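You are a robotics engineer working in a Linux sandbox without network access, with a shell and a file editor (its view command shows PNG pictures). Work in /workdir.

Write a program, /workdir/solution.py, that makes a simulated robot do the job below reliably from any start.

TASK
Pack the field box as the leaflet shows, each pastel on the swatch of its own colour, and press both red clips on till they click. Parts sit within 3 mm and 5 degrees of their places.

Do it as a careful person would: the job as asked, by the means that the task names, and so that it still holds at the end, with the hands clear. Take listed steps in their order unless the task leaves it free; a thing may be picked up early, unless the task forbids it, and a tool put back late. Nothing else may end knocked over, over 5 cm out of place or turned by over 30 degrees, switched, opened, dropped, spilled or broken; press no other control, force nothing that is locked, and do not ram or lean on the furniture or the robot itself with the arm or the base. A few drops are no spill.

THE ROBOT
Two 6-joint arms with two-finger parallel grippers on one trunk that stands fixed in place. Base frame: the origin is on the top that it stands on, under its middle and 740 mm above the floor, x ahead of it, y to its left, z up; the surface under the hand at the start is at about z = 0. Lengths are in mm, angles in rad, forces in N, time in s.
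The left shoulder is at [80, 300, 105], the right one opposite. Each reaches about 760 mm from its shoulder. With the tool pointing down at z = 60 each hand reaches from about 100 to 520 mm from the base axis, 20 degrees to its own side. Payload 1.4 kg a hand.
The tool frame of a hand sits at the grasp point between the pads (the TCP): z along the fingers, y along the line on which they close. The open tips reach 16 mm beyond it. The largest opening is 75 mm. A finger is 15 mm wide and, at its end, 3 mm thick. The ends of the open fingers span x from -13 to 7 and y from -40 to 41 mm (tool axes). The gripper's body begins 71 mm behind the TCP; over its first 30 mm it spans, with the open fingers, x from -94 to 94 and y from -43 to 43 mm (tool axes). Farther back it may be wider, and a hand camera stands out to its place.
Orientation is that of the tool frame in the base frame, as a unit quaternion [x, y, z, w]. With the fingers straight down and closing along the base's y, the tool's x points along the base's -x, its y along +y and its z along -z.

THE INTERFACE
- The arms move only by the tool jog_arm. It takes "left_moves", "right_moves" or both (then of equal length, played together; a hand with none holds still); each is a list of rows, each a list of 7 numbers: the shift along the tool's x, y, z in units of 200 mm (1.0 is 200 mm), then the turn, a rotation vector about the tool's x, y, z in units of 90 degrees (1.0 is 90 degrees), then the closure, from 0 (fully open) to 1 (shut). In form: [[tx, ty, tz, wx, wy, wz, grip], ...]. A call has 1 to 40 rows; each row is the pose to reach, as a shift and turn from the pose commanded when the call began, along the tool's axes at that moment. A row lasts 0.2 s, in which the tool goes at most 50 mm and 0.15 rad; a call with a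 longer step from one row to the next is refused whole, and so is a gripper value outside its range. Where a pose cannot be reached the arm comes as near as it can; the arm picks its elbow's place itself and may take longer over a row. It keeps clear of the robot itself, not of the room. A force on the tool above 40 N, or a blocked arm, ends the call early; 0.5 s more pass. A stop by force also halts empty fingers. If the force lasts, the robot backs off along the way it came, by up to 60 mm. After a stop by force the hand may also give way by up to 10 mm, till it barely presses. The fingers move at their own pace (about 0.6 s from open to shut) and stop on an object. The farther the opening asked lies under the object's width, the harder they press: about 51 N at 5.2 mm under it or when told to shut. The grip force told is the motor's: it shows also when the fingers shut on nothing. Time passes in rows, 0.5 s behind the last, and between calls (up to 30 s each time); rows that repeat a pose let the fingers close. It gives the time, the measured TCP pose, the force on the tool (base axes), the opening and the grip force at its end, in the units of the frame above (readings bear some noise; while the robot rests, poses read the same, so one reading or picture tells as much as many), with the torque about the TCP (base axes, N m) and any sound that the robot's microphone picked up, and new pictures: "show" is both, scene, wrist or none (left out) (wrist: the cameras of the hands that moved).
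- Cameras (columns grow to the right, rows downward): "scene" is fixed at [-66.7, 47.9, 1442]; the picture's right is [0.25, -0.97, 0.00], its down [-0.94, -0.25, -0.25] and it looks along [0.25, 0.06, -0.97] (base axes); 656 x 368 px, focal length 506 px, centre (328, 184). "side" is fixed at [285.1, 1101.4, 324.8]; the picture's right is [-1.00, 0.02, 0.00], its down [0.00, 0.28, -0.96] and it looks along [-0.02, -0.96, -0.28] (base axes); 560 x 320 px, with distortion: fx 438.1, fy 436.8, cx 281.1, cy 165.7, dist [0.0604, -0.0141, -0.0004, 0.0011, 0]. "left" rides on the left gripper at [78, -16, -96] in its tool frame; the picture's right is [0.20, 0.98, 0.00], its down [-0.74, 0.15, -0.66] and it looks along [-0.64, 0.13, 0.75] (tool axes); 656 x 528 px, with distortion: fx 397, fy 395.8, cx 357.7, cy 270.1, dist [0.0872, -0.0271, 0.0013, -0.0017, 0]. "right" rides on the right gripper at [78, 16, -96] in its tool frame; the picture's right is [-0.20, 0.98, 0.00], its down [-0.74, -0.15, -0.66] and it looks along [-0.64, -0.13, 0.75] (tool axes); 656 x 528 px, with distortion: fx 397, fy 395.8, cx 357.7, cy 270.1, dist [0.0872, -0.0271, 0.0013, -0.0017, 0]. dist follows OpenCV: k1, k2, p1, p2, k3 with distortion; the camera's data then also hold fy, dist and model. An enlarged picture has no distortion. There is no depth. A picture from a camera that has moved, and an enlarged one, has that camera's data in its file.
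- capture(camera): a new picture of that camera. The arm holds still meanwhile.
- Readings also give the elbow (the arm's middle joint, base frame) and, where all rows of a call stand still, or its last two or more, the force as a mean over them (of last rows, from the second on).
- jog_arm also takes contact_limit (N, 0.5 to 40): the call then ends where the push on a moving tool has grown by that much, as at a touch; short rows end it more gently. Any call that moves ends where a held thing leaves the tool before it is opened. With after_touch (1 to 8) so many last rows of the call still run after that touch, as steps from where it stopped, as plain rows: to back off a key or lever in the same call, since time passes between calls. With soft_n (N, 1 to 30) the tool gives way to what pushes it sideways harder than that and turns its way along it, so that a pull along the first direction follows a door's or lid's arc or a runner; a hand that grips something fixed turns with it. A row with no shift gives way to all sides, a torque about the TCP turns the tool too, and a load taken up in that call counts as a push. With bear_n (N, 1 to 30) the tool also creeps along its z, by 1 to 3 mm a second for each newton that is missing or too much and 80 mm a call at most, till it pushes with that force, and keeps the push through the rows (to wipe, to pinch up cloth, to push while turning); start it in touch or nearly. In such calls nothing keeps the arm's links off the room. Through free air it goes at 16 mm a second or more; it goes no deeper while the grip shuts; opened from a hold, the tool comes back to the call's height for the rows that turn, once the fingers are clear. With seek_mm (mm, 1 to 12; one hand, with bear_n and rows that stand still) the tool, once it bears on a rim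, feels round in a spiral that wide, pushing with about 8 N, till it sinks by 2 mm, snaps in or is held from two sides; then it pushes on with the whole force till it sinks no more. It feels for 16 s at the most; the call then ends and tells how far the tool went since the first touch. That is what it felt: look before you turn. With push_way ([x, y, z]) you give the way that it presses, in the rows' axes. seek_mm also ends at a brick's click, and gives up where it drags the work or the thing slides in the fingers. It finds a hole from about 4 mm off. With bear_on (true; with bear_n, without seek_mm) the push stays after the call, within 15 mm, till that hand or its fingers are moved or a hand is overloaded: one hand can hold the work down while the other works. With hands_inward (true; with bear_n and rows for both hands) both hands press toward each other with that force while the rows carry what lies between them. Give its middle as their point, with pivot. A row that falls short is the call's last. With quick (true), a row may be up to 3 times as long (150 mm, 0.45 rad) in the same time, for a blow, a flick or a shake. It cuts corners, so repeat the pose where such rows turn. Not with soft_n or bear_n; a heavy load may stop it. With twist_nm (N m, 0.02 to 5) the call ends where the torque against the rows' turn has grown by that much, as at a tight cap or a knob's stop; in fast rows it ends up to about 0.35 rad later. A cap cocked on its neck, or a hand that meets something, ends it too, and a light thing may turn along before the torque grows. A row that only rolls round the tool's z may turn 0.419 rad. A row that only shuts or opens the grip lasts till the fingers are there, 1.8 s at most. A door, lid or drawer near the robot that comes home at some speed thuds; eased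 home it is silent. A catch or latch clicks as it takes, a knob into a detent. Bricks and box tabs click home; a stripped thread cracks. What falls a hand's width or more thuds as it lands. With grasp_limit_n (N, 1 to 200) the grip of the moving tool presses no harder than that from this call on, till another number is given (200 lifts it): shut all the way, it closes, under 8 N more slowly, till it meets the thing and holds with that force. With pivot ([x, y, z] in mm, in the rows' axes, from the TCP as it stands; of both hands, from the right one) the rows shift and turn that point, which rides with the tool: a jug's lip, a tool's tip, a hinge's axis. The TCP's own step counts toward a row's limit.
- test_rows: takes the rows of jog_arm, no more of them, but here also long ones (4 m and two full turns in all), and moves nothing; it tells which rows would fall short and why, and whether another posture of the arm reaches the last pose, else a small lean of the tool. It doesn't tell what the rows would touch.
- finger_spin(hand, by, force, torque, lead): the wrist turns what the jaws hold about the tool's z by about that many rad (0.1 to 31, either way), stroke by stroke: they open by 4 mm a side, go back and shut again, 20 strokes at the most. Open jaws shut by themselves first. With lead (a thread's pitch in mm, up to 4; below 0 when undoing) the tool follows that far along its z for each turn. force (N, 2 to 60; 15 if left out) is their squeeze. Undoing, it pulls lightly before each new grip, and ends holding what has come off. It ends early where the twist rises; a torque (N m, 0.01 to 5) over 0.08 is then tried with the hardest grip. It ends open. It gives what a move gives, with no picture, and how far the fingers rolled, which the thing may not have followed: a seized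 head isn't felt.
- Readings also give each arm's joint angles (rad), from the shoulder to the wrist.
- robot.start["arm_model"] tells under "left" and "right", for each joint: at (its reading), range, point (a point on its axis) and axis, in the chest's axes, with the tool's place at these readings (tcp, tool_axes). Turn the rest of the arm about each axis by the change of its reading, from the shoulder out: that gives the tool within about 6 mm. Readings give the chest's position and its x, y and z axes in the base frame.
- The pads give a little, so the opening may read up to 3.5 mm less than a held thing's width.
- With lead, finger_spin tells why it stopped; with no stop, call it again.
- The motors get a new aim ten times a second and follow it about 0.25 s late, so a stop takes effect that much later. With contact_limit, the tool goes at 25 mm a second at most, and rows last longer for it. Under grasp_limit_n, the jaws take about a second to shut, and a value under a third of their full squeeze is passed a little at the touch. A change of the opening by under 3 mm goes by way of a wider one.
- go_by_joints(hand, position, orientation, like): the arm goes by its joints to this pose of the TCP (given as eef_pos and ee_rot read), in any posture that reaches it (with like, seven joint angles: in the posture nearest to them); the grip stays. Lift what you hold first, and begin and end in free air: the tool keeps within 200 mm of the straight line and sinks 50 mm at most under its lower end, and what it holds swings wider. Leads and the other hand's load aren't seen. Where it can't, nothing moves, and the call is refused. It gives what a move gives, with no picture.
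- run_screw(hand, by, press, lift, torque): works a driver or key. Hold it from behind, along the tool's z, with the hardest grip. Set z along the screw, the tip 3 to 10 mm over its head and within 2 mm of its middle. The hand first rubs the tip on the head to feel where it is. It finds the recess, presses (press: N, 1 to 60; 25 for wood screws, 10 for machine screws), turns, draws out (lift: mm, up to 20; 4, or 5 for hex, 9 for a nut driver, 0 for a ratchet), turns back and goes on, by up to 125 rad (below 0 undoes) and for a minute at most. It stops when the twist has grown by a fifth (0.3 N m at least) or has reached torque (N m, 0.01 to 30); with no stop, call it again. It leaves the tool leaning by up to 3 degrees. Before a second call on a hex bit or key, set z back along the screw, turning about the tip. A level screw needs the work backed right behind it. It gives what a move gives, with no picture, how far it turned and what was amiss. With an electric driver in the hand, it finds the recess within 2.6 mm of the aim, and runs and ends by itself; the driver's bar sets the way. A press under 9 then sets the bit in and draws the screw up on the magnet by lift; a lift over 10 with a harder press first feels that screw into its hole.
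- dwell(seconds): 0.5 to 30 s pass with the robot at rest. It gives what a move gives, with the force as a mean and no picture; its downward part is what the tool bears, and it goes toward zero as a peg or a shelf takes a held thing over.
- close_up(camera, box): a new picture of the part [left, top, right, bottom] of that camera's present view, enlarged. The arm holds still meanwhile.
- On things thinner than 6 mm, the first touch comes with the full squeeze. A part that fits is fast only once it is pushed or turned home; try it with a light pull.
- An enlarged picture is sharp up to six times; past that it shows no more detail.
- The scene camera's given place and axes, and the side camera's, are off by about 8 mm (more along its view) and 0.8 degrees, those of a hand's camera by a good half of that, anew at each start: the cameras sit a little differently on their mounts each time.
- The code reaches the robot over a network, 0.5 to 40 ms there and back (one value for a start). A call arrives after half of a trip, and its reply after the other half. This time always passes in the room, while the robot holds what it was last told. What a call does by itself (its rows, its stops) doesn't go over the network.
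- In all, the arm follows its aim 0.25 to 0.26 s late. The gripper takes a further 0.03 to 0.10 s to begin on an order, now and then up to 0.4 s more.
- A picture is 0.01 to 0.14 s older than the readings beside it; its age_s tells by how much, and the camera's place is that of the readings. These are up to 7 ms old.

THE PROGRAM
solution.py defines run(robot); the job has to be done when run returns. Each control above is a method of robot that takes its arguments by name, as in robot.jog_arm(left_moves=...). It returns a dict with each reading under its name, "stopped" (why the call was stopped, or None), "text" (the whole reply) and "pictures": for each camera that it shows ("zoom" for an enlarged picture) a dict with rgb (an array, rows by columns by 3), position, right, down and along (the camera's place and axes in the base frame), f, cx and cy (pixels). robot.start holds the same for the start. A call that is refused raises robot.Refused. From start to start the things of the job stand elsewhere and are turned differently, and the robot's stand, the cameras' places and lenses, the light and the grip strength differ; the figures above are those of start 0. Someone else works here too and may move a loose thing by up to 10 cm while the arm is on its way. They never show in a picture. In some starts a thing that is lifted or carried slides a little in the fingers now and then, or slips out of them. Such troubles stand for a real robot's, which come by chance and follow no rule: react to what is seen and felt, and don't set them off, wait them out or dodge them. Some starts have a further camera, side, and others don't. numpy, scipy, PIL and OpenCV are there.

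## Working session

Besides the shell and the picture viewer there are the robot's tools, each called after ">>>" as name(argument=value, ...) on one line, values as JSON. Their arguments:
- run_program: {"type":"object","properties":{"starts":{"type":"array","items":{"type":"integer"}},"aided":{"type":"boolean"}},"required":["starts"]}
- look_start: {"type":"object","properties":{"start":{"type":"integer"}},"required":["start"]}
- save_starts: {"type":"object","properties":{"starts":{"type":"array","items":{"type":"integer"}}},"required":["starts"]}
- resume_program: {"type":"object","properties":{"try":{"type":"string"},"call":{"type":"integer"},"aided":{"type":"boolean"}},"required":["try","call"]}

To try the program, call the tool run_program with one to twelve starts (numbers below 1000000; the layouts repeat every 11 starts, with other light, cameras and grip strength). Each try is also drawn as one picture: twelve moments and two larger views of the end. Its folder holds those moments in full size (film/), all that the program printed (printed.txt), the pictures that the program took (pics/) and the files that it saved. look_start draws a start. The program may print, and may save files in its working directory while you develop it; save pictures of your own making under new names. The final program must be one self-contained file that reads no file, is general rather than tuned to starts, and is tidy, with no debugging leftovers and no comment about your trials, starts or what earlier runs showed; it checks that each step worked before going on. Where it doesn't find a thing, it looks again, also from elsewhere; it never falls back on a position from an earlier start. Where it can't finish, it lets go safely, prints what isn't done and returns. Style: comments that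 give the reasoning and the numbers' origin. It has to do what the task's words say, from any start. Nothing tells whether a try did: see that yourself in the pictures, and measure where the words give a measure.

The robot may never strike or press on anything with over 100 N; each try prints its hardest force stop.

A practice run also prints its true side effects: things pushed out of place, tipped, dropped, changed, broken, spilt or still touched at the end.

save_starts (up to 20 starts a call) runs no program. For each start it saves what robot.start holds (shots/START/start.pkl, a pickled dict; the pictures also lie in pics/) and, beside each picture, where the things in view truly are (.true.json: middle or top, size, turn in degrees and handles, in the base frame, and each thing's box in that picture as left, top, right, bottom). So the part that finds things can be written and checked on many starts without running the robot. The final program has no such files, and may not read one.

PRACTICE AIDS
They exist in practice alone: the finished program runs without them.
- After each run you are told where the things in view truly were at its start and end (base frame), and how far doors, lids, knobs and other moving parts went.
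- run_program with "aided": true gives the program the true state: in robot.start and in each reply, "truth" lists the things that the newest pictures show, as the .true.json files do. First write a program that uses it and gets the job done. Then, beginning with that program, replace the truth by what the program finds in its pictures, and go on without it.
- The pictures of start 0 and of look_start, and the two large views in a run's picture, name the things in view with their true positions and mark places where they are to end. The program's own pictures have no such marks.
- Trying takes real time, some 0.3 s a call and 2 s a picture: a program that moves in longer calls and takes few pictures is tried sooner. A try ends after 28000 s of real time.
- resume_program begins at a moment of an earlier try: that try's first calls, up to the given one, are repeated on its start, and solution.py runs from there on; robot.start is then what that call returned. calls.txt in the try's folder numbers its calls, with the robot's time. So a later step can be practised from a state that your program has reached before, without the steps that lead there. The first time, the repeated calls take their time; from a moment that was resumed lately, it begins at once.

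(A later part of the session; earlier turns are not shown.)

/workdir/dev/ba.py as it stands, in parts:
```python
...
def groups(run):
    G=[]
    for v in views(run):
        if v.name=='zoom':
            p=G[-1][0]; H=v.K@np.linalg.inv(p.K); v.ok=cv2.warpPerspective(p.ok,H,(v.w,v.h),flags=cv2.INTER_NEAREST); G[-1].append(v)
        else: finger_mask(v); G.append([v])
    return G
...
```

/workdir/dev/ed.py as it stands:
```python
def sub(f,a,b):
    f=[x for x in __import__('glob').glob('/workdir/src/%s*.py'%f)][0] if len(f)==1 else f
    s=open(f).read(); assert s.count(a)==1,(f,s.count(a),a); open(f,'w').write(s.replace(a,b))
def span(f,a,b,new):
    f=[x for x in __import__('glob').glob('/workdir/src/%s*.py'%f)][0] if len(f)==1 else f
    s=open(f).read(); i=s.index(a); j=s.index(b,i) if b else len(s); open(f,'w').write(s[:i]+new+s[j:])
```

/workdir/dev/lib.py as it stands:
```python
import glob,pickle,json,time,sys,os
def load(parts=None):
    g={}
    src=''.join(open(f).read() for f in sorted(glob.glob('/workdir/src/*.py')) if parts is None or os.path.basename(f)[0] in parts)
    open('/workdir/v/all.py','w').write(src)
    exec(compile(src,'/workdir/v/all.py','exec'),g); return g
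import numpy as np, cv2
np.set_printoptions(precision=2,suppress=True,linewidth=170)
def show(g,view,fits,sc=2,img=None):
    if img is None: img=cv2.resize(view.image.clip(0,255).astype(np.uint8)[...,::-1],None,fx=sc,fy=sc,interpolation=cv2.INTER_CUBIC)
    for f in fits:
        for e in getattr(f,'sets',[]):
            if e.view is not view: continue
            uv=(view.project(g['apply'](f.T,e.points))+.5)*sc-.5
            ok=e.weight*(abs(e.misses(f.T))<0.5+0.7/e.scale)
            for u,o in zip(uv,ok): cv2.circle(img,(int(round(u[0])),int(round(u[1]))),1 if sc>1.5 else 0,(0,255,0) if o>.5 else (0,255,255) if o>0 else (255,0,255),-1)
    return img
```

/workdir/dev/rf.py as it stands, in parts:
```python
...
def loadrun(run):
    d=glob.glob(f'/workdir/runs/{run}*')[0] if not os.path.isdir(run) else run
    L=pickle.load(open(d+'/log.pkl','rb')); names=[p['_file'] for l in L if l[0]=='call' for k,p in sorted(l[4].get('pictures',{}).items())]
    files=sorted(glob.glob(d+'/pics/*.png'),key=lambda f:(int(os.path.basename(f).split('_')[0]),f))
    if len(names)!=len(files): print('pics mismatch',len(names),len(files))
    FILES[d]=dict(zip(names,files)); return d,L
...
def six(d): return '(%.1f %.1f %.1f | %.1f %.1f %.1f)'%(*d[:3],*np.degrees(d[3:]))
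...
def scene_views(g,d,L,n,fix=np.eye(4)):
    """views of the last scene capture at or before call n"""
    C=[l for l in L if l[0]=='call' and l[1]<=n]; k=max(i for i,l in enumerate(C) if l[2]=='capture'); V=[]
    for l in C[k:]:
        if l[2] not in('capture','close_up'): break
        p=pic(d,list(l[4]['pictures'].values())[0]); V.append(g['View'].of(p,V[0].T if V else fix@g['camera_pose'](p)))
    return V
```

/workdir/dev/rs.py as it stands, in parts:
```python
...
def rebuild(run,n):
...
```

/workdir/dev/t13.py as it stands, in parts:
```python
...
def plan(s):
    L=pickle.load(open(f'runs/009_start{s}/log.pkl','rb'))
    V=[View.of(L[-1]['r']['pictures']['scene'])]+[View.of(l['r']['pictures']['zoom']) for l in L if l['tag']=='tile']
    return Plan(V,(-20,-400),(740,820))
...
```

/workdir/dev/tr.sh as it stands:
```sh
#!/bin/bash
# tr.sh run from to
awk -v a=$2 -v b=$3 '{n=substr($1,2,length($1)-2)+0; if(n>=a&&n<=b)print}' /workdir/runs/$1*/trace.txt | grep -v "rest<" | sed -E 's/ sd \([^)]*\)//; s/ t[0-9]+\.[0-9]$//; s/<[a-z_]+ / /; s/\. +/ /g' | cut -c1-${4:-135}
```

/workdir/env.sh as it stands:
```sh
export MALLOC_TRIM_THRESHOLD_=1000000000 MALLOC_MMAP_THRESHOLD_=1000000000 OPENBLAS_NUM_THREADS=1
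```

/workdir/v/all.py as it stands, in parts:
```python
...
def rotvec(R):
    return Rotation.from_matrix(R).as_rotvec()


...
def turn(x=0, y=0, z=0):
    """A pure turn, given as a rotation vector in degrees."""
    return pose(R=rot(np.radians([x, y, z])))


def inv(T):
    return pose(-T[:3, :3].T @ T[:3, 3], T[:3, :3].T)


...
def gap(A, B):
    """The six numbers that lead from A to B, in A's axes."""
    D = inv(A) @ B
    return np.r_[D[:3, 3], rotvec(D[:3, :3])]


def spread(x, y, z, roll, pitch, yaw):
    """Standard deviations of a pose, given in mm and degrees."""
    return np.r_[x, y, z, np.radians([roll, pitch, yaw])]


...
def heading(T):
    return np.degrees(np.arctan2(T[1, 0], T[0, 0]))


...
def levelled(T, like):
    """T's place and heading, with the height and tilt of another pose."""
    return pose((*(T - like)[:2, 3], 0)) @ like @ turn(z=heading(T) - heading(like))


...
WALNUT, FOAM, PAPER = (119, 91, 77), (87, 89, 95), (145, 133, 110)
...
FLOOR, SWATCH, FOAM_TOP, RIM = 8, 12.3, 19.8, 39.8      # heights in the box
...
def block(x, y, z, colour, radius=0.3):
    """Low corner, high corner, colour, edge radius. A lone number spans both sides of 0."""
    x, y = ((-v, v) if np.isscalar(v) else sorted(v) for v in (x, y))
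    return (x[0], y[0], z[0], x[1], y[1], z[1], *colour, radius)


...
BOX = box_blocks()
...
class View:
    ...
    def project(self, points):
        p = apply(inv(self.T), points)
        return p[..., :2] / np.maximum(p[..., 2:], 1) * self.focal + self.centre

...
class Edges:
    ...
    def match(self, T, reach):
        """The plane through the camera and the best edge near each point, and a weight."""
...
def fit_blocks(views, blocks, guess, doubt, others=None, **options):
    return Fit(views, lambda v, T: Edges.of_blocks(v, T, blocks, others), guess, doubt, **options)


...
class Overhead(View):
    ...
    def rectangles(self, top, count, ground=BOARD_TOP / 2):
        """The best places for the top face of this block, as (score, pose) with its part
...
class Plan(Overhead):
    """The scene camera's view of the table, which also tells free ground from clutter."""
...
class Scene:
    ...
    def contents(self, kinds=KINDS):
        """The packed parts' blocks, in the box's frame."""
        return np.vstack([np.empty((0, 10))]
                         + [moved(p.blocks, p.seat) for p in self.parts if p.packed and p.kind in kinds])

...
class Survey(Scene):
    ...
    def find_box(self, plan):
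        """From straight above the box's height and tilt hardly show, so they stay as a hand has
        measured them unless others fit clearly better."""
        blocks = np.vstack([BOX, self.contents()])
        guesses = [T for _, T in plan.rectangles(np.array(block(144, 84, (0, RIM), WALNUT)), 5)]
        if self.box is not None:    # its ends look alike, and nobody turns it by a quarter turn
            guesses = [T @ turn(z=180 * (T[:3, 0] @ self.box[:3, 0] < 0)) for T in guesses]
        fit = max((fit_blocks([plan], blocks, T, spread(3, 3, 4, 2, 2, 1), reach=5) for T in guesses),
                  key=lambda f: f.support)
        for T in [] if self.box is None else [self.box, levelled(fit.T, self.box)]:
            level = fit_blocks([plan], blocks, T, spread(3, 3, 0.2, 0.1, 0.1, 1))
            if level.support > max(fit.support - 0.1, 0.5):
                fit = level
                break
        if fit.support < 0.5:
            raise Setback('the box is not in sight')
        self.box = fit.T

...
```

```bash
cd /workdir/dev; . ../env.sh; cat rf.py; cat rs.py; ./tr.sh 036_start90 400 436 170 | grep -v "fit_within"
```

```text
"""replay fits: rf.py RUN out.png call[,call..] [scale]"""
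from lib import *
def loadrun(run):
    d=glob.glob(f'/workdir/runs/{run}*')[0] if not os.path.isdir(run) else run
    L=pickle.load(open(d+'/log.pkl','rb')); names=[p['_file'] for l in L if l[0]=='call' for k,p in sorted(l[4].get('pictures',{}).items())]
    files=sorted(glob.glob(d+'/pics/*.png'),key=lambda f:(int(os.path.basename(f).split('_')[0]),f))
    if len(names)!=len(files): print('pics mismatch',len(names),len(files))
    FILES[d]=dict(zip(names,files)); return d,L
FILES={}
def pic(d,meta):
    p=dict(meta); p['rgb']=cv2.imread(FILES[d][meta['_file']])[...,::-1].copy(); return p
def mkview(g,d,a):
    v=g['View'].of(pic(d,a['meta']),a['T'],a['gain']); v.solids=list(a['solids']); return v
def six(d): return '(%.1f %.1f %.1f | %.1f %.1f %.1f)'%(*d[:3],*np.degrees(d[3:]))
def refit(g,d,a,**o):
    v=mkview(g,d,a); return v,g['fit_blocks']([v],a['blocks'],a['guess'],a['doubt'],a['others'],**{**a['o'],**o})
def tile(ims,cols):
    h=max(i.shape[0] for i in ims); w=max(i.shape[1] for i in ims)
    out=np.zeros((h*((len(ims)-1)//cols+1),w*min(cols,len(ims)),3),np.uint8)
    for k,i in enumerate(ims): out[k//cols*h:k//cols*h+i.shape[0],k%cols*w:k%cols*w+i.shape[1]]=i
    return out
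if __name__=='__main__':
    g=load('abcde'); d,L=loadrun(sys.argv[1]); sc=float(sys.argv[3]) if len(sys.argv)>3 else 1; ims=[]
    for n in map(int,sys.argv[2].split(',')):
        img=None
        for l in L:
            if l[0]=='fit' and l[1]==n:
                v,f=refit(g,d,l[3]); print(n,l[2],'%.2f was %.2f'%(f.support,l[3]['support']),six(g['gap'](l[3]['guess'],f.T)))
                img=show(g,v,[f],sc,img)
        if img is None: img=cv2.resize(cv2.imread([f for k,f in FILES[d].items() if k.startswith(f'{n:03d}_')][0]),None,fx=sc,fy=sc)
        img=img[:int(430*sc)].copy(); cv2.putText(img,str(n),(5,20),0,.7,(255,255,255),2); ims.append(img)
    cv2.imwrite('/workdir/v/r.png',tile(ims,max(1,int(2000/ims[0].shape[1]))))
def scene_views(g,d,L,n,fix=np.eye(4)):
    """views of the last scene capture at or before call n"""
    C=[l for l in L if l[0]=='call' and l[1]<=n]; k=max(i for i,l in enumerate(C) if l[2]=='capture'); V=[]
    for l in C[k:]:
        if l[2] not in('capture','close_up'): break
        p=pic(d,list(l[4]['pictures'].values())[0]); V.append(g['View'].of(p,V[0].T if V else fix@g['camera_pose'](p)))
    return V
"""rebuild the Job of a run at a call"""
from rf import *
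g=load(); globals().update({k:v for k,v in g.items() if k[0]!='_'})
def rebuild(run,n):
    d,L=loadrun(run); S=[l for l in L if l[0]=='state' and l[1]<=n][-1][2]; sv=[l for l in L if l[0]=='survey' and l[1]<=n][-1]
    class R: start=L[0][4]
    j=Job(R); j.fix,j.box,j.racks=np.array(S['fix']),np.array(S['box']),[np.array(T) for T in S['racks']]
    by={p.name:p for p in j.parts}; j.parts=[by[x[0]] for x in S['parts']]; Ts={x[0]:x[1] for x in sv[2]['parts']}
    for p,(nm,seat,packed) in zip(j.parts,S['parts']): p.packed=packed; p.seat=np.array(seat); p.T=Ts[nm]
    for a,(o,m,gn,aim,c) in zip(j.arms,S['arms']): a.offsets,a.mount,a.gain,a.aim,a.box=np.array(o),np.array(m),np.array(gn),np.array(aim),j.box
    mid=j.box[1,3]*.5+100; j.plan=Plan(scene_views(g,d,L,sv[1],j.fix),(-20,mid-640),(740,mid+640)); j.plan.rule_out(j.box,BOX_HULL)
    for p in j.parts:
        if p.T is not None: j.plan.rule_out(p.T,p.blocks)
        if p.packed: p.T=None
    j.plan.map_clutter(); j.level_known=True
    return j,by
def why(j,arm,T,opening,part):
    q=arm.joints(T,0.06)
    if q is None: return 'joints %s'%(None if inverse(arm.base,T) is None else (inverse(arm.base,T)-arm.offsets).round(2))
    pts=arm.body(q,opening)
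    return 'clut %.0f stands %s robot %.0f things %.0f low %.0f'%(j.plan.clutter_gap(pts),[round(block_gap(pts,*s)) for s in j.plan.stands],block_gap(pts,np.eye(4),ROBOT),min(block_gap(pts,*t) for t in j.things(part)),pts[:,2].min())
[401] l grip None at [142 107 65.] w52.2 f0
[402] l rise n3 at [141 108 99.] err (-0.1 0.4 -1.4 | 0.3 0.1 0.1) F [ 1 -0 -0.] w52.2 t1168
[403] l inspect n9 at [142 108 100.] err (0.1 -0.5 -0.0 | 0.2 0.0 0.1) F [ 0 1 -0.] w75.0 t1171
[403]   fit see_box sup 0.87 n724 d (0.9 0.5 -0.0 | -0.0 -0.1 -0.3)
[403]   fit inspect sup 0.97 n186 d (0.5 0.8 0.0 | 1.0 -0.3 0.2)
[403]   fit inspect sup 0.97 n187 d (0.5 0.9 -0.1 | 1.1 -0.3 0.2)
[403] SEATED cover 3 1.5
[412] survey box [235.7  92.4  -2.8] 172.5 missing []
[412] PACK clip 1
[413] CHOOSE clip 1 left at [340 658 -0.] side 90 pitch -10 cost 0.7 open 64 room 32.3
[415] l approach n28 at [340 654 95.] err (-0.8 -0.1 0.2 | 0.0 -0.1 0.0) F [0 1 0.] w64.3 t1196
[415]   fit sight sup 0.85 n222 d (0.9 6.0 -1.8 | 0.5 -0.4 -0.0)
[416] l close_in n10 at [344 660 57.] err (1.5 -0.0 1.8 | 0.2 -0.1 0.0) F [ 0 -1 0.] w64.3 t1199
[416]   fit sight sup 0.90 n223 d (1.2 -0.1 -0.2 | -0.0 -0.7 -0.4)
[417] l close_in n11 at [344 660 36.] err (0.4 0.0 -0.1 | -0.1 -0.1 0.0) F [-1 0 1.] w64.3 t1202
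[419] l grip 45 at [344 660 36.] w48.9 f42
[421] l insert n34 at [277 88 115.] err (0.1 1.7 -1.1 | 0.2 0.1 -0.2) F [-0 1 -1.] w48.9 t1212
[421]   fit see_box sup 0.64 n495 d (-2.4 -5.9 2.0 | -0.1 0.4 -0.2)
[421]   fit see_box sup 0.66 n433 d (-4.3 0.2 -1.3 | -0.0 -0.0 -0.2)
[421]   fit see_box sup 0.69 n498 d (-6.1 -9.0 0.4 | 0.2 2.0 -0.4)
[421]   fit see_box sup 0.67 n491 d (-2.6 -5.8 1.7 | -0.4 0.6 0.0)
[421]   fit see_box sup 0.86 n411 d (1.5 -2.9 3.5 | -0.0 -0.6 -0.2)
[422] l lower n10 at [277 90 86.] err (1.0 -0.1 -0.4 | 0.1 -0.2 0.0) F [-2 2 -1.] w48.9 t1216
[422]   fit see_box sup 0.46 n470 d (-0.3 4.8 -0.5 | -0.1 -0.3 0.1)
[422]   fit see_box sup 0.38 n476 d (-0.4 0.2 -0.7 | -0.1 -0.3 0.1)
[422]   fit see_box sup 0.48 n471 d (-0.4 4.8 3.7 | -0.3 -0.6 0.0)
[422]   fit see_box sup 0.69 n436 d (-7.9 4.7 -0.1 | -1.0 1.1 0.9)
[422]   fit see_box sup 0.80 n437 d (-0.8 0.7 4.3 | 0.0 -0.8 -0.0)
[423] l lower n9 at [276 88 87.] err (-0.2 -1.4 -0.2 | -0.1 -0.0 0.1) F [ 0 -1 0.] w48.9 t1220
[423]   fit see_box sup 0.71 n451 d (-5.9 3.2 0.7 | -0.3 0.6 0.5)
[424] l lower n9 at [279 85 83.] err (-0.4 0.0 2.4 | 0.1 -0.0 -0.2) F [1 0 0.] w48.9 t1222
[424]   fit see_box sup 0.69 n466 d (0.2 -0.0 0.8 | -0.3 0.6 -0.0)
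[424]   fit see_box sup 0.68 n465 d (0.2 0.0 0.7 | -0.3 0.7 -0.0)
[424]   fit see_box sup 0.64 n476 d (-0.9 0.8 3.3 | -1.1 1.2 0.4)
[424]   fit see_box sup 0.65 n475 d (-0.8 0.7 -0.6 | -1.0 1.2 0.4)
[424]   fit see_box sup 0.78 n441 d (6.2 -3.2 3.9 | -0.1 -0.8 -0.6)
[425] l lower n9 at [275 88 86.] err (-0.6 -0.3 -0.7 | 0.0 0.2 0.1) F [-0 -0 0.] w48.9 t1226
[425]   fit see_box sup 0.47 n476 d (0.0 3.9 -1.0 | -0.1 -0.4 0.2)
[425]   fit see_box sup 0.38 n473 d (-0.1 0.5 -1.2 | 0.0 -0.3 0.2)
[425]   fit see_box sup 0.48 n476 d (-0.0 3.9 3.2 | -0.4 -0.7 0.1)
[425]   fit see_box sup 0.62 n400 d (-7.6 3.8 -0.7 | -1.0 1.0 1.0)
[425]   fit see_box sup 0.79 n390 d (-0.2 -0.1 3.9 | 0.1 -0.8 0.1)
[426] l lower n13 at [277 90 68.] err (0.0 1.3 2.1 | -0.1 -0.1 0.0) F [-1 -1 1.] w48.9 t1230 HEARD snap
[426] LOWER clip 1 1.3 0.8
[428] l grip None at [276 90 68.] w58.0 f0
[429] l press n8 at [277 90 67.] err (0.4 1.0 17.5 | -0.3 -0.3 0.0) F [-0 -1 12.] w58.0 t1234
[430] l press n3 at [277 90 68.] err (0.4 1.0 2.5 | -0.3 -0.3 0.0) F [-2 1 1.] w58.0 t1235
[432] l grip None at [277 90 68.] w58.0 f0
[433] l rise n3 at [277 90 92.] err (0.3 0.7 -2.9 | 0.2 0.4 -0.1) F [ 1 -0 -1.] w58.0 t1238
[433] PACK clip 2
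[435] CHOOSE clip 2 right at [ 294 -177 5.] side 90 pitch 0 cost 0.0 open 64 room 49.9
```

```bash
cd /workdir/dev; . ../env.sh; for d in ../runs/03[1-6]*; do echo -n "$(basename $d): "; grep -o "survey box \[[^]]*\]" $d/trace.txt | sed 's/.*\[//; s/\]//' | awk '{printf "%s ", $3}'; echo; done; grep -n "survey box\|find_box" ../runs/036_start90/trace.txt | head -20; sed -n 1,36p hook.py; sed -n 50,140p hook.py
```

```text
031_start46: 8.7 9. 7.5 7.5 2.6 2. 1.8 
031_start49: -0.2 7.9 8.2 7.6 
031_start50: 2.2 7.8 7.7 8.1 7.6 
031_start52: -6. 7.8 7. 7.2 7.8 8.1 7.7 7. 
031_start56: 1.6 7.8 8.3 8.7 7.7 
031_start57: 31.7 11.3 7.5 7.5 4.2 3.7 
031_start58: 24.6 7.9 8.2 7.7 
031_start59: 8.5 8. 8.8 8.7 
031_start60: 14. 7.9 7.9 8.5 8. 
031_start61: 8.4 8.2 8.8 8.6 8.7 8.6 8.9 8.7 8.5 8.7 
031_start63: -9.7 7.9 8.2 8. 8.3 7.3 
031_start74: 9.2 8. 7.9 7.7 7.6 8. 7.7 
032_start61: 8.4 8.2 8.1 8.6 8.1 8.3 
032_start74: 9.3 8. 8. 7.2 
032_start85: 15.4 8.4 8.1 8.4 8.6 8.7 8.7 8.9 9. 9.1 
032_start96: 12.3 7.8 8.4 8.6 8.1 
033_start62: 1.1 7.8 8.2 8.1 
033_start64: 9.3 8. 7.8 8.4 7.8 
033_start65: 9.1 7.8 8.7 7.8 
033_start66: -8.7 7.7 7.4 7.2 
033_start67: 13.9 7.8 7.3 8.1 8.7 7.9 
033_start68: 26.4 12.4 7.8 6.4 5.7 
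033_start69: 9.7 7.9 7.9 7.5 
033_start70: 7.8 8. 8.4 8.9 8.2 
033_start71: 10.7 8. 8.8 9. 9. 
033_start72: -3.3 8.2 8.7 8.2 
033_start73: 9.6 8. 8.9 8.8 
033_start85: 15.1 8.4 8.7 7.5 
034_start75: 7.3 7.8 7.8 7.5 8.4 7.8 
034_start76: 23. 7.9 7.4 7.3 
034_start77: 16.7 7.8 7.9 7.9 7.2 
034_start78: 2.3 7.9 8. 7.3 7.2 
034_start79: 17.8 11.2 7.2 7.2 3.9 4.1 3.7 
034_start80: 4.2 7.7 8. 7.9 
034_start81: 14. 7.9 9.3 8.8 
034_start82: 1.4 7.9 8. 8.5 7.7 
034_start83: 10.5 8.1 8.9 8.4 
034_start84: 19.5 8. 8.8 9.4 9.1 
034_start86: 9.8 7.9 8.3 8.1 
034_start90: 4.1 6.8 7.2 7.2 1.1 1.1 0.7 -0.3 0.1 -0.5 
035_start101: 20.3 14.2 8.4 8.7 8.3 7.9 7.4 
035_start112: 3.8 15.7 8.2 8.5 8.3 7.6 8.1 7.8 7.4 
035_start123: 8.4 13.6 8.1 8.2 8. 8.4 7.8 
035_start90: 3.9 13.7 7.7 7.5 7.6 7.4 6.6 6.1 
036_start112: 3.7 15.6 8.2 8.5 8.3 6.9 6.9 7.2 7.7 7.7 7.3 
036_start87: 16.3 16.4 16.5 8.2 8.2 8.5 
036_start88: 8. 8. 7.8 7.8 8.1 7.2 
036_start89: 23.1 8. 8.6 9.1 9.2 
036_start90: 4.1 13.6 7.7 7.4 7.6 7.5 -2.8 
036_start91: 16. 7.9 8.2 7.9 
036_start92: 16.4 8. 8.3 6.5 6.5 8.5 8. 
036_start93: 10.7 7.9 8.3 8.6 8.3 
3:[13] survey box [223.1  92.9   4.1] -4.5 missing ['divider 1', 'divider 2', 'pink pastel', 'red pastel', 'orange pastel', 'yellow pastel', 'purple pastel', 'blue pastel', 'teal pastel', 'green pastel', 'black pastel', 'brown pastel', 'grey pastel', 'white pastel', 'cover 1', 'cover 2', 'cover 3', 'clip 1', 'clip 2']
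36:[38] survey box [235.6 102.3  13.6] 175.1 missing []
51:[60] survey box [231.3  95.8   7.7] 172.0 missing []
52:[69] survey box [231.4  95.8   7.4] 172.0 missing []
94:[93] survey box [232.9  95.8   7.6] 172.1 missing []
599:[359] survey box [232.6  95.8   7.5] 172.2 missing []
693:[412] survey box [235.7  92.4  -2.8] 172.5 missing []


# ================= DEV HOOK
import pickle as _pk, time as _tm, traceback as _tb, sys as _sys
np.set_printoptions(precision=2,suppress=True,linewidth=200)
_LOG=[]; _N=[0]; _T0=_tm.time(); _TXT=open('trace.txt','w')
def _p(*a): print(f'[{_N[0]}]',*a,file=_TXT,flush=True)
def _who(n=2):
    f=_sys._getframe(n); o=[]
    while f and len(o)<3:
        if f.f_code.co_name[0] not in '_<' and f.f_code.co_name not in('go','drive','travel','fit_blocks'): o.append(f.f_code.co_name)
        f=f.f_back
    return '<'.join(o[:2])
def _six(d): return '(%.1f %.1f %.1f | %.1f %.1f %.1f)'%(*d[:3],*np.degrees(d[3:]))
class _Rec:
    def __init__(s,robot):
        s._r=robot; s.start=robot.start; s.Refused=robot.Refused; s._note('start',{},robot.start)
    def _note(s,name,kw,r):
        for k,p in r.get('pictures',{}).items(): p['_file']=f'{_N[0]:03d}_{k}'
        _LOG.append(('call',_N[0],name,kw,{k:({c:{a:b for a,b in p.items() if a!='rgb'} for c,p in v.items()} if k=='pictures' else v) for k,v in r.items()}))
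    def __getattr__(s,name):
        f=getattr(s._r,name)
        def call(**kw):
            _N[0]+=1; r=f(**kw); s._note(name,kw,r); ('heard' in r and r['heard']!='snap') and _p('SOUND',r['heard']); return r
        return call
_of=View.of.__func__
def _vof(cls,picture,T=None,gain=1.0):
    v=_of(cls,picture,T,gain); v._meta={a:b for a,b in picture.items() if a!='rgb'}; return v
View.of=classmethod(_vof)
_fb=fit_blocks
def fit_blocks(views,blocks,guess,doubt,others=None,**o):
    t=_tm.process_time(); f=_fb(views,blocks,guess,doubt,others,**o); v=views[0]
    if hasattr(v,'_meta'):
        _LOG.append(('fit',_N[0],_who(),dict(meta=v._meta,T=v.T,gain=v.gain,solids=list(v.solids),blocks=blocks,guess=guess,doubt=doubt,others=others,o=o,out=f.T,support=f.support)))
        sd=np.sqrt(np.diag(np.linalg.inv(f.sure+np.diag(doubt**-2.)))) 
        _p('  fit',_who(),'sup %.2f n%d'%(f.support,f.count),'d',_six(gap(guess,f.T)),'sd',_six(sd),'t%.1f'%(_tm.process_time()-t))
_re=Arm.reaches
_ea=Arm.edge_away
def _edge(s): _p('EDGE',s.name,s.balks); _ea(s)
Arm.edge_away=_edge
def _reach(s,T,m):
    r=_re(s,T,m); r or _p('  REFUSED',s.name[0],T[:3,3].round(),str(_LOG[-1][4]['text'])[:110]); return r
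Arm.reaches=_reach
_ap=apparent
def apparent(view,part,T,seat):
    a=_ap(view,part,T,seat); _p('SEATED',part.name,round(a,1)); return a
_lo=Job.lower
def _lower(s,arm,seat):
    r=_lo(s,arm,seat); _p('LOWER' if r else 'MISSED',arm.part.name,'%.1f %.1f'%stray(arm.part,arm.tool()@arm.held,arm.box@seat)); return r
Job.lower=_lower
_hu=Job.hunt
def _hunt(s,part):
    _p('HUNT',part.name); _hu(s,part); _p('HUNT found',part.T[:3,3].round(),np.degrees(rotvec(part.T[:3,:3])).round())
Job.hunt=_hunt
_si=Setback.__init__
def _sinit(s,*a): _si(s,*a); _p('SETBACK',*a)
Setback.__init__=_sinit
_so=Survey.solve_offsets
def _solve(s,sights,guess,doubt):
    _so(s,sights,guess,doubt); _p('offsets',*[np.degrees(a.offsets).round(1) for a in s.arms],'box',s.box[:3,3].round(1),np.degrees(rotvec(s.box[:3,:3])).round(1))
    if len(sights)>=8 and doubt[2]<1:
        for arm,q,seen in sights: _p('    res',arm.name[0],q.round(2),_six(gap(s.box,arm.tool(q)@arm.mount@seen)))
Survey.solve_offsets=_solve
_sv=Survey.survey
def _survey(s,*a,**k):
    _sv(s,*a,**k); _LOG.append(('survey',_N[0],dict(fix=s.fix,box=s.box,parts=[(p.name,p.T,p.packed) for p in s.parts]))); P=s.plan; img=P.raw[...,::-1].copy(); img[P.clutter==0]//=2; img[P.leaflets>0]//=np.array([1,2,2],np.uint8)
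    for T,b in s.things():
        cv2.polylines(img,[cv2.convexHull(P.project(apply(T,corners(b))).reshape(-1,2).astype(np.int32))],True,(0,255,255),1)
    cv2.imwrite('plan_%03d.jpg'%_N[0],np.rot90(img).copy())
    _p('survey box',s.box[:3,3].round(1),round(heading(s.box),1),'missing',[p.name for p in s.parts if p.T is None and not p.packed])
Survey.survey=_survey
_ch=Job.choose
def _choose(s,part):
    a,g=_ch(s,part); _p('CHOOSE',part.name,a.name,'at',part.T[:3,3].round(),'side',g.side,'pitch',g.pitch,'cost %.1f'%g.cost,'open %.0f'%g.opening,'room %.1f'%s.room(apply(part.T@g.reach,hand_points(g.opening)),part)); return a,g
Job.choose=_choose
def _state(j):
    r=lambda a:np.round(a,6).tolist()
    return dict(fix=r(j.fix),box=r(j.box),racks=[r(T) for T in j.racks],parts=[(p.name,r(p.seat),p.packed) for p in j.parts],arms=[(r(a.offsets),r(a.mount),r(a.gain),r(a.aim),a.closure) for a in j.arms])
_pack=Job.pack
def _pk2(s,part):
    _LOG.append(('state',_N[0],_state(s))); _p('PACK',part.name); return _pack(s,part)
Job.pack=_pk2
def _resume(S):
    ai=Arm.__init__
    def init(s,robot,name):
        class R: start=dict(robot.start,pictures={name:dict(position=[0,0,0],right=[1,0,0],down=[0,1,0],along=[0,0,1])})
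        ai(s,R,name); s.robot=robot
    Arm.__init__=init
    def prepare(j):
        j.fix,j.box,j.racks=np.array(S['fix']),np.array(S['box']),[np.array(T) for T in S.get('racks',[])]
        by={p.name:p for p in j.parts}; j.parts=[by[n] for n,_,_ in S['parts']]
        for p,(n,seat,packed) in zip(j.parts,S['parts']):
            p.packed=packed
            if p.kind=='pastel': p.seat=np.array(seat)
        for a,(o,m,g,aim,c) in zip(j.arms,S['arms']):
            a.offsets,a.mount,a.gain,a.closure=np.array(o),np.array(m),np.array(g),min(c,.9); a.sync()
        j.survey()
    Job.prepare=prepare
_run=run
def run(robot):
    try: _run(_Rec(robot))
    except BaseException: _p(_tb.format_exc()); print(_tb.format_exc()[-600:])
    finally:
        _pk.dump(_LOG,open('log.pkl','wb')); print('calls',_N[0],'real %.0f cpu %.0f'%(_tm.time()-_T0,_tm.process_time()))
```

```bash
cd /workdir/dev; . ../env.sh; cat > t96.py <<'EOF'
from rs import *
import sys
def test(run,n):
    d,L=loadrun(run)
    sv=[l for l in L if l[0]=='survey' and l[1]<=n]
    j,by=rebuild(run,n)
    prev=[l for l in L if l[0]=='state' and l[1]<sv[-1][1]][-1][2]
    j.box=np.array(prev['box'])
    mid=j.box[1,3]*.5+100; plan=Plan(scene_views(g,d,L,sv[-1][1],j.fix),(-20,mid-640),(740,mid+640))
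    blocks=np.vstack([BOX,j.contents()])
    print('prev',j.box[:3,3].round(1),np.degrees(rotvec((inv(turn(z=heading(j.box)))@j.box)[:3,:3])).round(1),heading(j.box))
    guesses=[T for _,T in plan.rectangles(np.array(block(144,84,(0,RIM),WALNUT)),5)]
    guesses=[T@turn(z=180*(T[:3,0]@j.box[:3,0]<0)) for T in guesses]
    fits=[fit_blocks([plan],blocks,T,spread(3,3,4,2,2,1),reach=5) for T in guesses]
    for f in fits: print(' free %.2f n%d'%(f.support,f.count),six(gap(j.box,f.T)))
    fit=max(fits,key=lambda f:f.support)
    ims=[]
    for T in [j.box,levelled(fit.T,j.box)]:
        f=fit_blocks([plan],blocks,T,spread(3,3,.2,.1,.1,1)); print(' level %.2f n%d'%(f.support,f.count),six(gap(j.box,f.T)))
        f2=fit_blocks([plan],blocks,T,spread(3,3,.2,.1,.1,1),start=T,reach=2); print(' level, no search %.2f n%d'%(f2.support,f2.count),six(gap(j.box,f2.T)))
    c=plan.project(j.box[:3,3]).astype(int)
    for k in (fit,f):
        img=show(g,plan,[k],4); ims.append(img[4*(c[1]-90):4*(c[1]+90),4*(c[0]-130):4*(c[0]+130)])
    cv2.imwrite('/workdir/v/r.png',np.hstack(ims))
test(sys.argv[1],int(sys.argv[2]))
EOF
python3 t96.py 036_start90 412
```

```text
prev [232.6  95.8   6.8] [-0.4  0.   0. ] 172.16712755087156
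 free 0.74 n2178 (-3.6 3.1 -9.6 | 0.2 1.4 0.4)
 free 0.23 n2013 (-256.1 -203.6 6.0 | 0.6 -0.4 -82.0)
 free 0.38 n2091 (-36.6 0.6 -2.6 | -1.0 -3.2 -0.7)
 free 0.39 n1978 (-99.6 -3.1 9.9 | -2.3 2.8 0.7)
 free 0.17 n1896 (-136.8 147.4 8.9 | -2.5 0.6 6.4)
 level 0.62 n2136 (-0.9 0.4 -0.3 | -0.3 -0.2 -0.0)
 level, no search 0.63 n2131 (-0.8 0.4 -0.3 | -0.3 -0.2 -0.0)
 level 0.63 n2136 (-0.9 0.4 -0.3 | -0.3 -0.2 -0.0)
 level, no search 0.61 n2135 (-1.7 0.6 -0.3 | -0.3 0.1 0.1)
```

View /workdir/v/r.png

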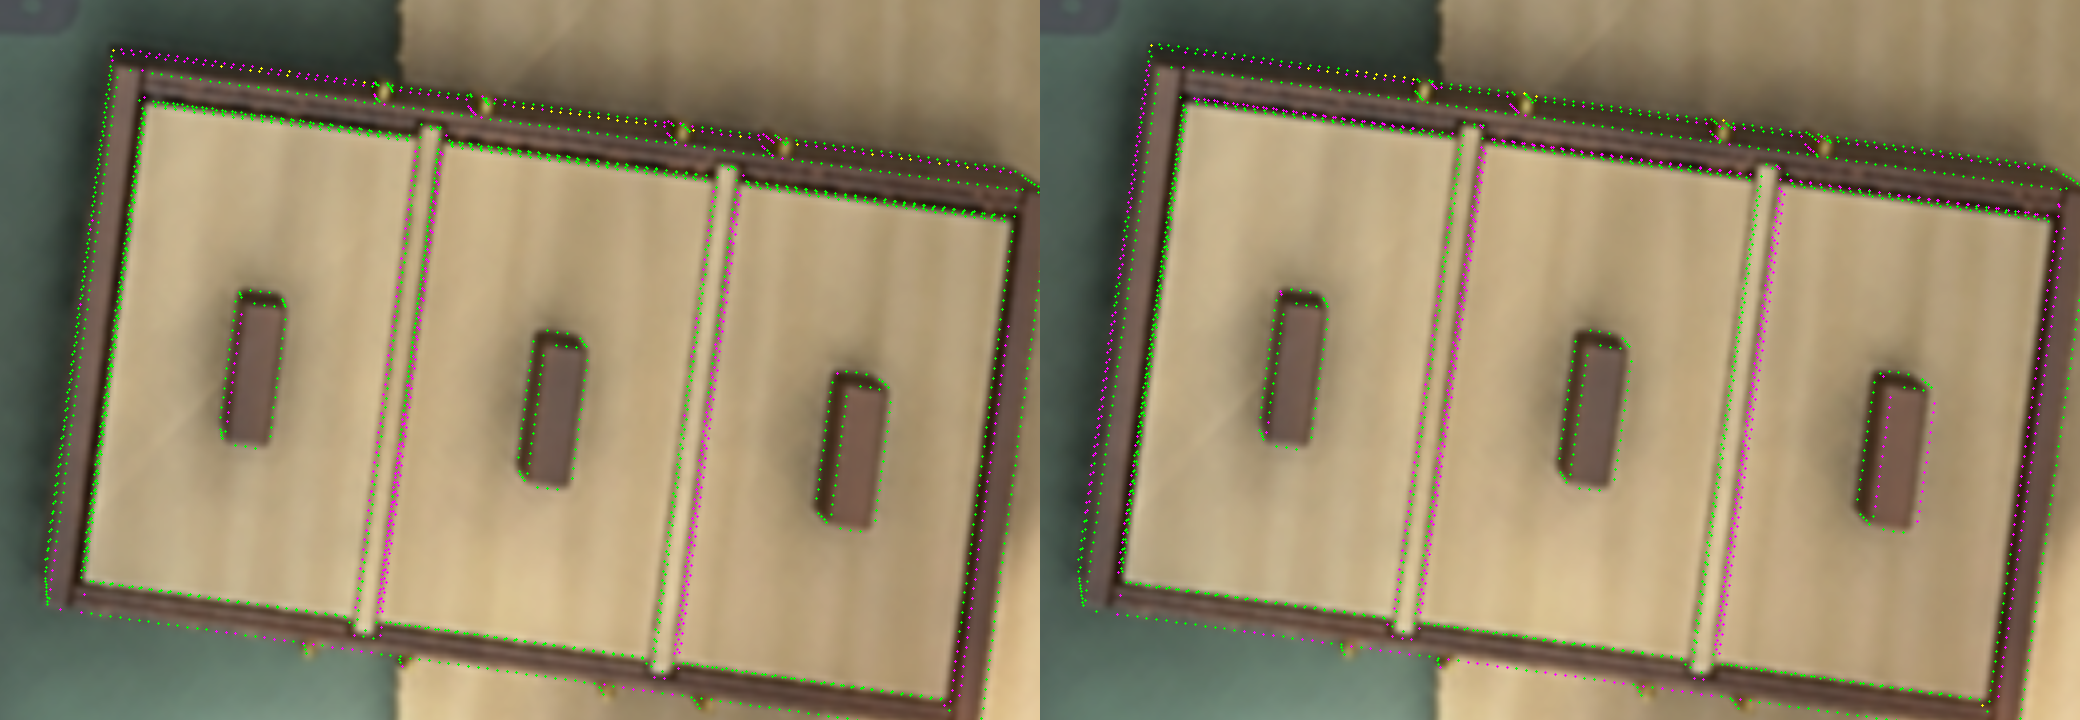

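```bash
cd /workdir/dev; . ../env.sh; cat > /tmp/e3.py <<'EOF'
from ed import *
sub('g', """        measured them unless others fit clearly better.\"\"\"
""", """        measured them unless others fit clearly better; far better, if the box has stayed where
        something was last packed into it.\"\"\"
""")
sub('g', """            if level.support > max(fit.support - 0.1, 0.5):
""", """            pixels = plan.project([B[:3, 3] for B in (self.box, level.T, fit.T)])
            stayed = len(blocks) > len(BOX) and np.ptp(pixels, axis=0).max() < 5
            if level.support > max(fit.support - (0.3 if stayed else 0.1), 0.5):
""")
EOF
PYTHONPATH=. python3 /tmp/e3.py; cat > t97.py <<'EOF'
import glob,re,numpy as np,collections
S=collections.defaultdict(list)
for d in sorted(glob.glob('/workdir/runs/03[3-9]*')):
    T=open(d+'/trace.txt').read().split('\n'); kind=None; best={}; who={}
    for l in T:
        m=re.match(r'\[(\d+)\] PACK (.*)',l)
        if m: kind='pastel' if 'pastel' in m[2] else m[2].split()[0]
        m=re.match(r'\[(\d+)\] ([lr]) (\w+)',l)
        if m: who[int(m[1])]=m[2]+' '+m[3]
        m=re.match(r'\[(\d+)\]\s+fit see_box\S* sup (\S+) n(\d+)',l)
        if m:
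            n=int(m[1]); best[n]=max(best.get(n,(0,)),(float(m[2]),kind,int(m[3])))
    for n,(s,k,c) in best.items(): S[k].append((s,d[-11:],n,c,who.get(n)))
for k,v in S.items():
    print(k,len(v),np.percentile([x[0] for x in v],[0,1,5,25,50]).round(2))
    print('   ',[x for x in sorted(v) if x[0]<0.66][:16])
EOF
python3 t97.py
```

```text
divider 235 [0.71 0.74 0.78 0.82 0.86]
    []
pastel 1995 [0.62 0.67 0.71 0.76 0.8 ]
    [(0.62, '35_start101', 304, 733, 'r inspect'), (0.63, '35_start101', 288, 592, 'r inspect'), (0.64, '033_start67', 155, 786, 'l inspect'), (0.64, '034_start79', 320, 701, 'r inspect'), (0.64, '35_start101', 319, 850, 'r inspect'), (0.65, '033_start68', 196, 644, 'r inspect'), (0.65, '033_start68', 266, 575, 'r inspect'), (0.65, '036_start92', 261, 776, 'l lower'), (0.65, '35_start101', 173, 508, 'r lower'), (0.65, '35_start101', 224, 674, 'r inspect')]
cover 552 [0.66 0.69 0.73 0.81 0.87]
    []
clip 252 [0.43 0.53 0.72 0.81 0.86]
    [(0.43, '036_start90', 444, 350, 'r lower'), (0.52, '036_start90', 458, 362, 'r lower'), (0.53, '036_start90', 461, 366, 'r lower'), (0.53, '036_start90', 462, 344, 'r lower'), (0.54, '036_start90', 459, 357, 'r lower'), (0.54, '036_start90', 460, 359, 'r lower'), (0.55, '036_start90', 463, 360, 'r lower'), (0.62, '036_start90', 464, 528, 'r lower'), (0.63, '036_start90', 465, 578, 'r lower')]
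```

```bash
cd /workdir/dev; . ../env.sh; cat > t98.py <<'EOF'
import glob,re,numpy as np,collections
R=[]
for d in sorted(glob.glob('/workdir/runs/03[1-9]*')):
    T=open(d+'/trace.txt').read().split('\n'); kind=None
    for k,l in enumerate(T):
        m=re.match(r'\[(\d+)\] PACK (.*)',l)
        if m: kind=m[2]
        m=re.match(r'\[(\d+)\] ([lr]) lower\S* n(\d+) at .* err \((\S+) (\S+) (\S+) \|.*F \[(.*?)\]',l)
        if m:
            n=m[1]; j=k+1; last=False
            while j<len(T) and T[j].startswith('['+n+']'):
                last|=('LOWER' in T[j] or 'MISSED' in T[j]); j+=1
            if not last and int(m[3])<13:
                e=np.array(m.groups()[3:6],float); R.append((round(np.hypot(*e[:2]),1),e[2],d[-11:],n,m[2],kind,m[7]))
print(len(R),np.percentile([r[0] for r in R],[50,90,99,99.9]),np.percentile([r[1] for r in R],[0,1,50,99,100]))
for r in sorted(R,reverse=True)[:16]: print(r)
EOF
python3 t98.py
```

```text
1549 [ 0.7     1.3     2.2    10.5452] [-3.5   -1.9   -0.1    2.352  5.   ]
(np.float64(12.1), np.float64(2.3), '036_start90', '460', 'r', 'clip 2', ' 4.  0. -1.')
(np.float64(10.6), np.float64(1.8), '036_start90', '464', 'r', 'clip 2', ' 1. -0.  0.')
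(np.float64(10.5), np.float64(3.8), '036_start90', '461', 'r', 'clip 2', ' 3. -0. -0.')
(np.float64(9.5), np.float64(2.3), '036_start90', '463', 'r', 'clip 2', ' 3.  0. -0.')
(np.float64(6.8), np.float64(5.0), '036_start90', '465', 'r', 'clip 2', '-0.  0.  2.')
(np.float64(6.8), np.float64(0.9), '036_start90', '459', 'r', 'clip 2', ' 1. -0. -0.')
(np.float64(3.8), np.float64(0.1), '034_start79', '93', 'l', 'divider 1', ' 0.  0. -0.')
(np.float64(3.6), np.float64(3.5), '036_start90', '466', 'r', 'clip 2', '-0. -0.  3.')
(np.float64(3.6), np.float64(1.7), '036_start90', '458', 'r', 'clip 2', ' 0. -1.  0.')
(np.float64(2.9), np.float64(4.0), '034_start79', '217', 'r', 'purple pastel', '2. 2. 0.')
(np.float64(2.6), np.float64(-0.2), '034_start79', '94', 'l', 'divider 1', '-0.  0.  1.')
(np.float64(2.4), np.float64(1.5), '036_start90', '289', 'r', 'black pastel', '1. 4. 0.')
(np.float64(2.4), np.float64(-0.5), '033_start66', '301', 'l', 'white pastel', ' 1. -0.  0.')
(np.float64(2.3), np.float64(0.3), '036_start90', '273', 'l', 'green pastel', '-0.  1. -0.')
(np.float64(2.2), np.float64(0.8), '36_start112', '417', 'l', 'white pastel', ' 0.  0. -0.')
(np.float64(2.2), np.float64(0.8), '35_start112', '226', 'l', 'yellow pastel', ' 0. -1. -0.')
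```

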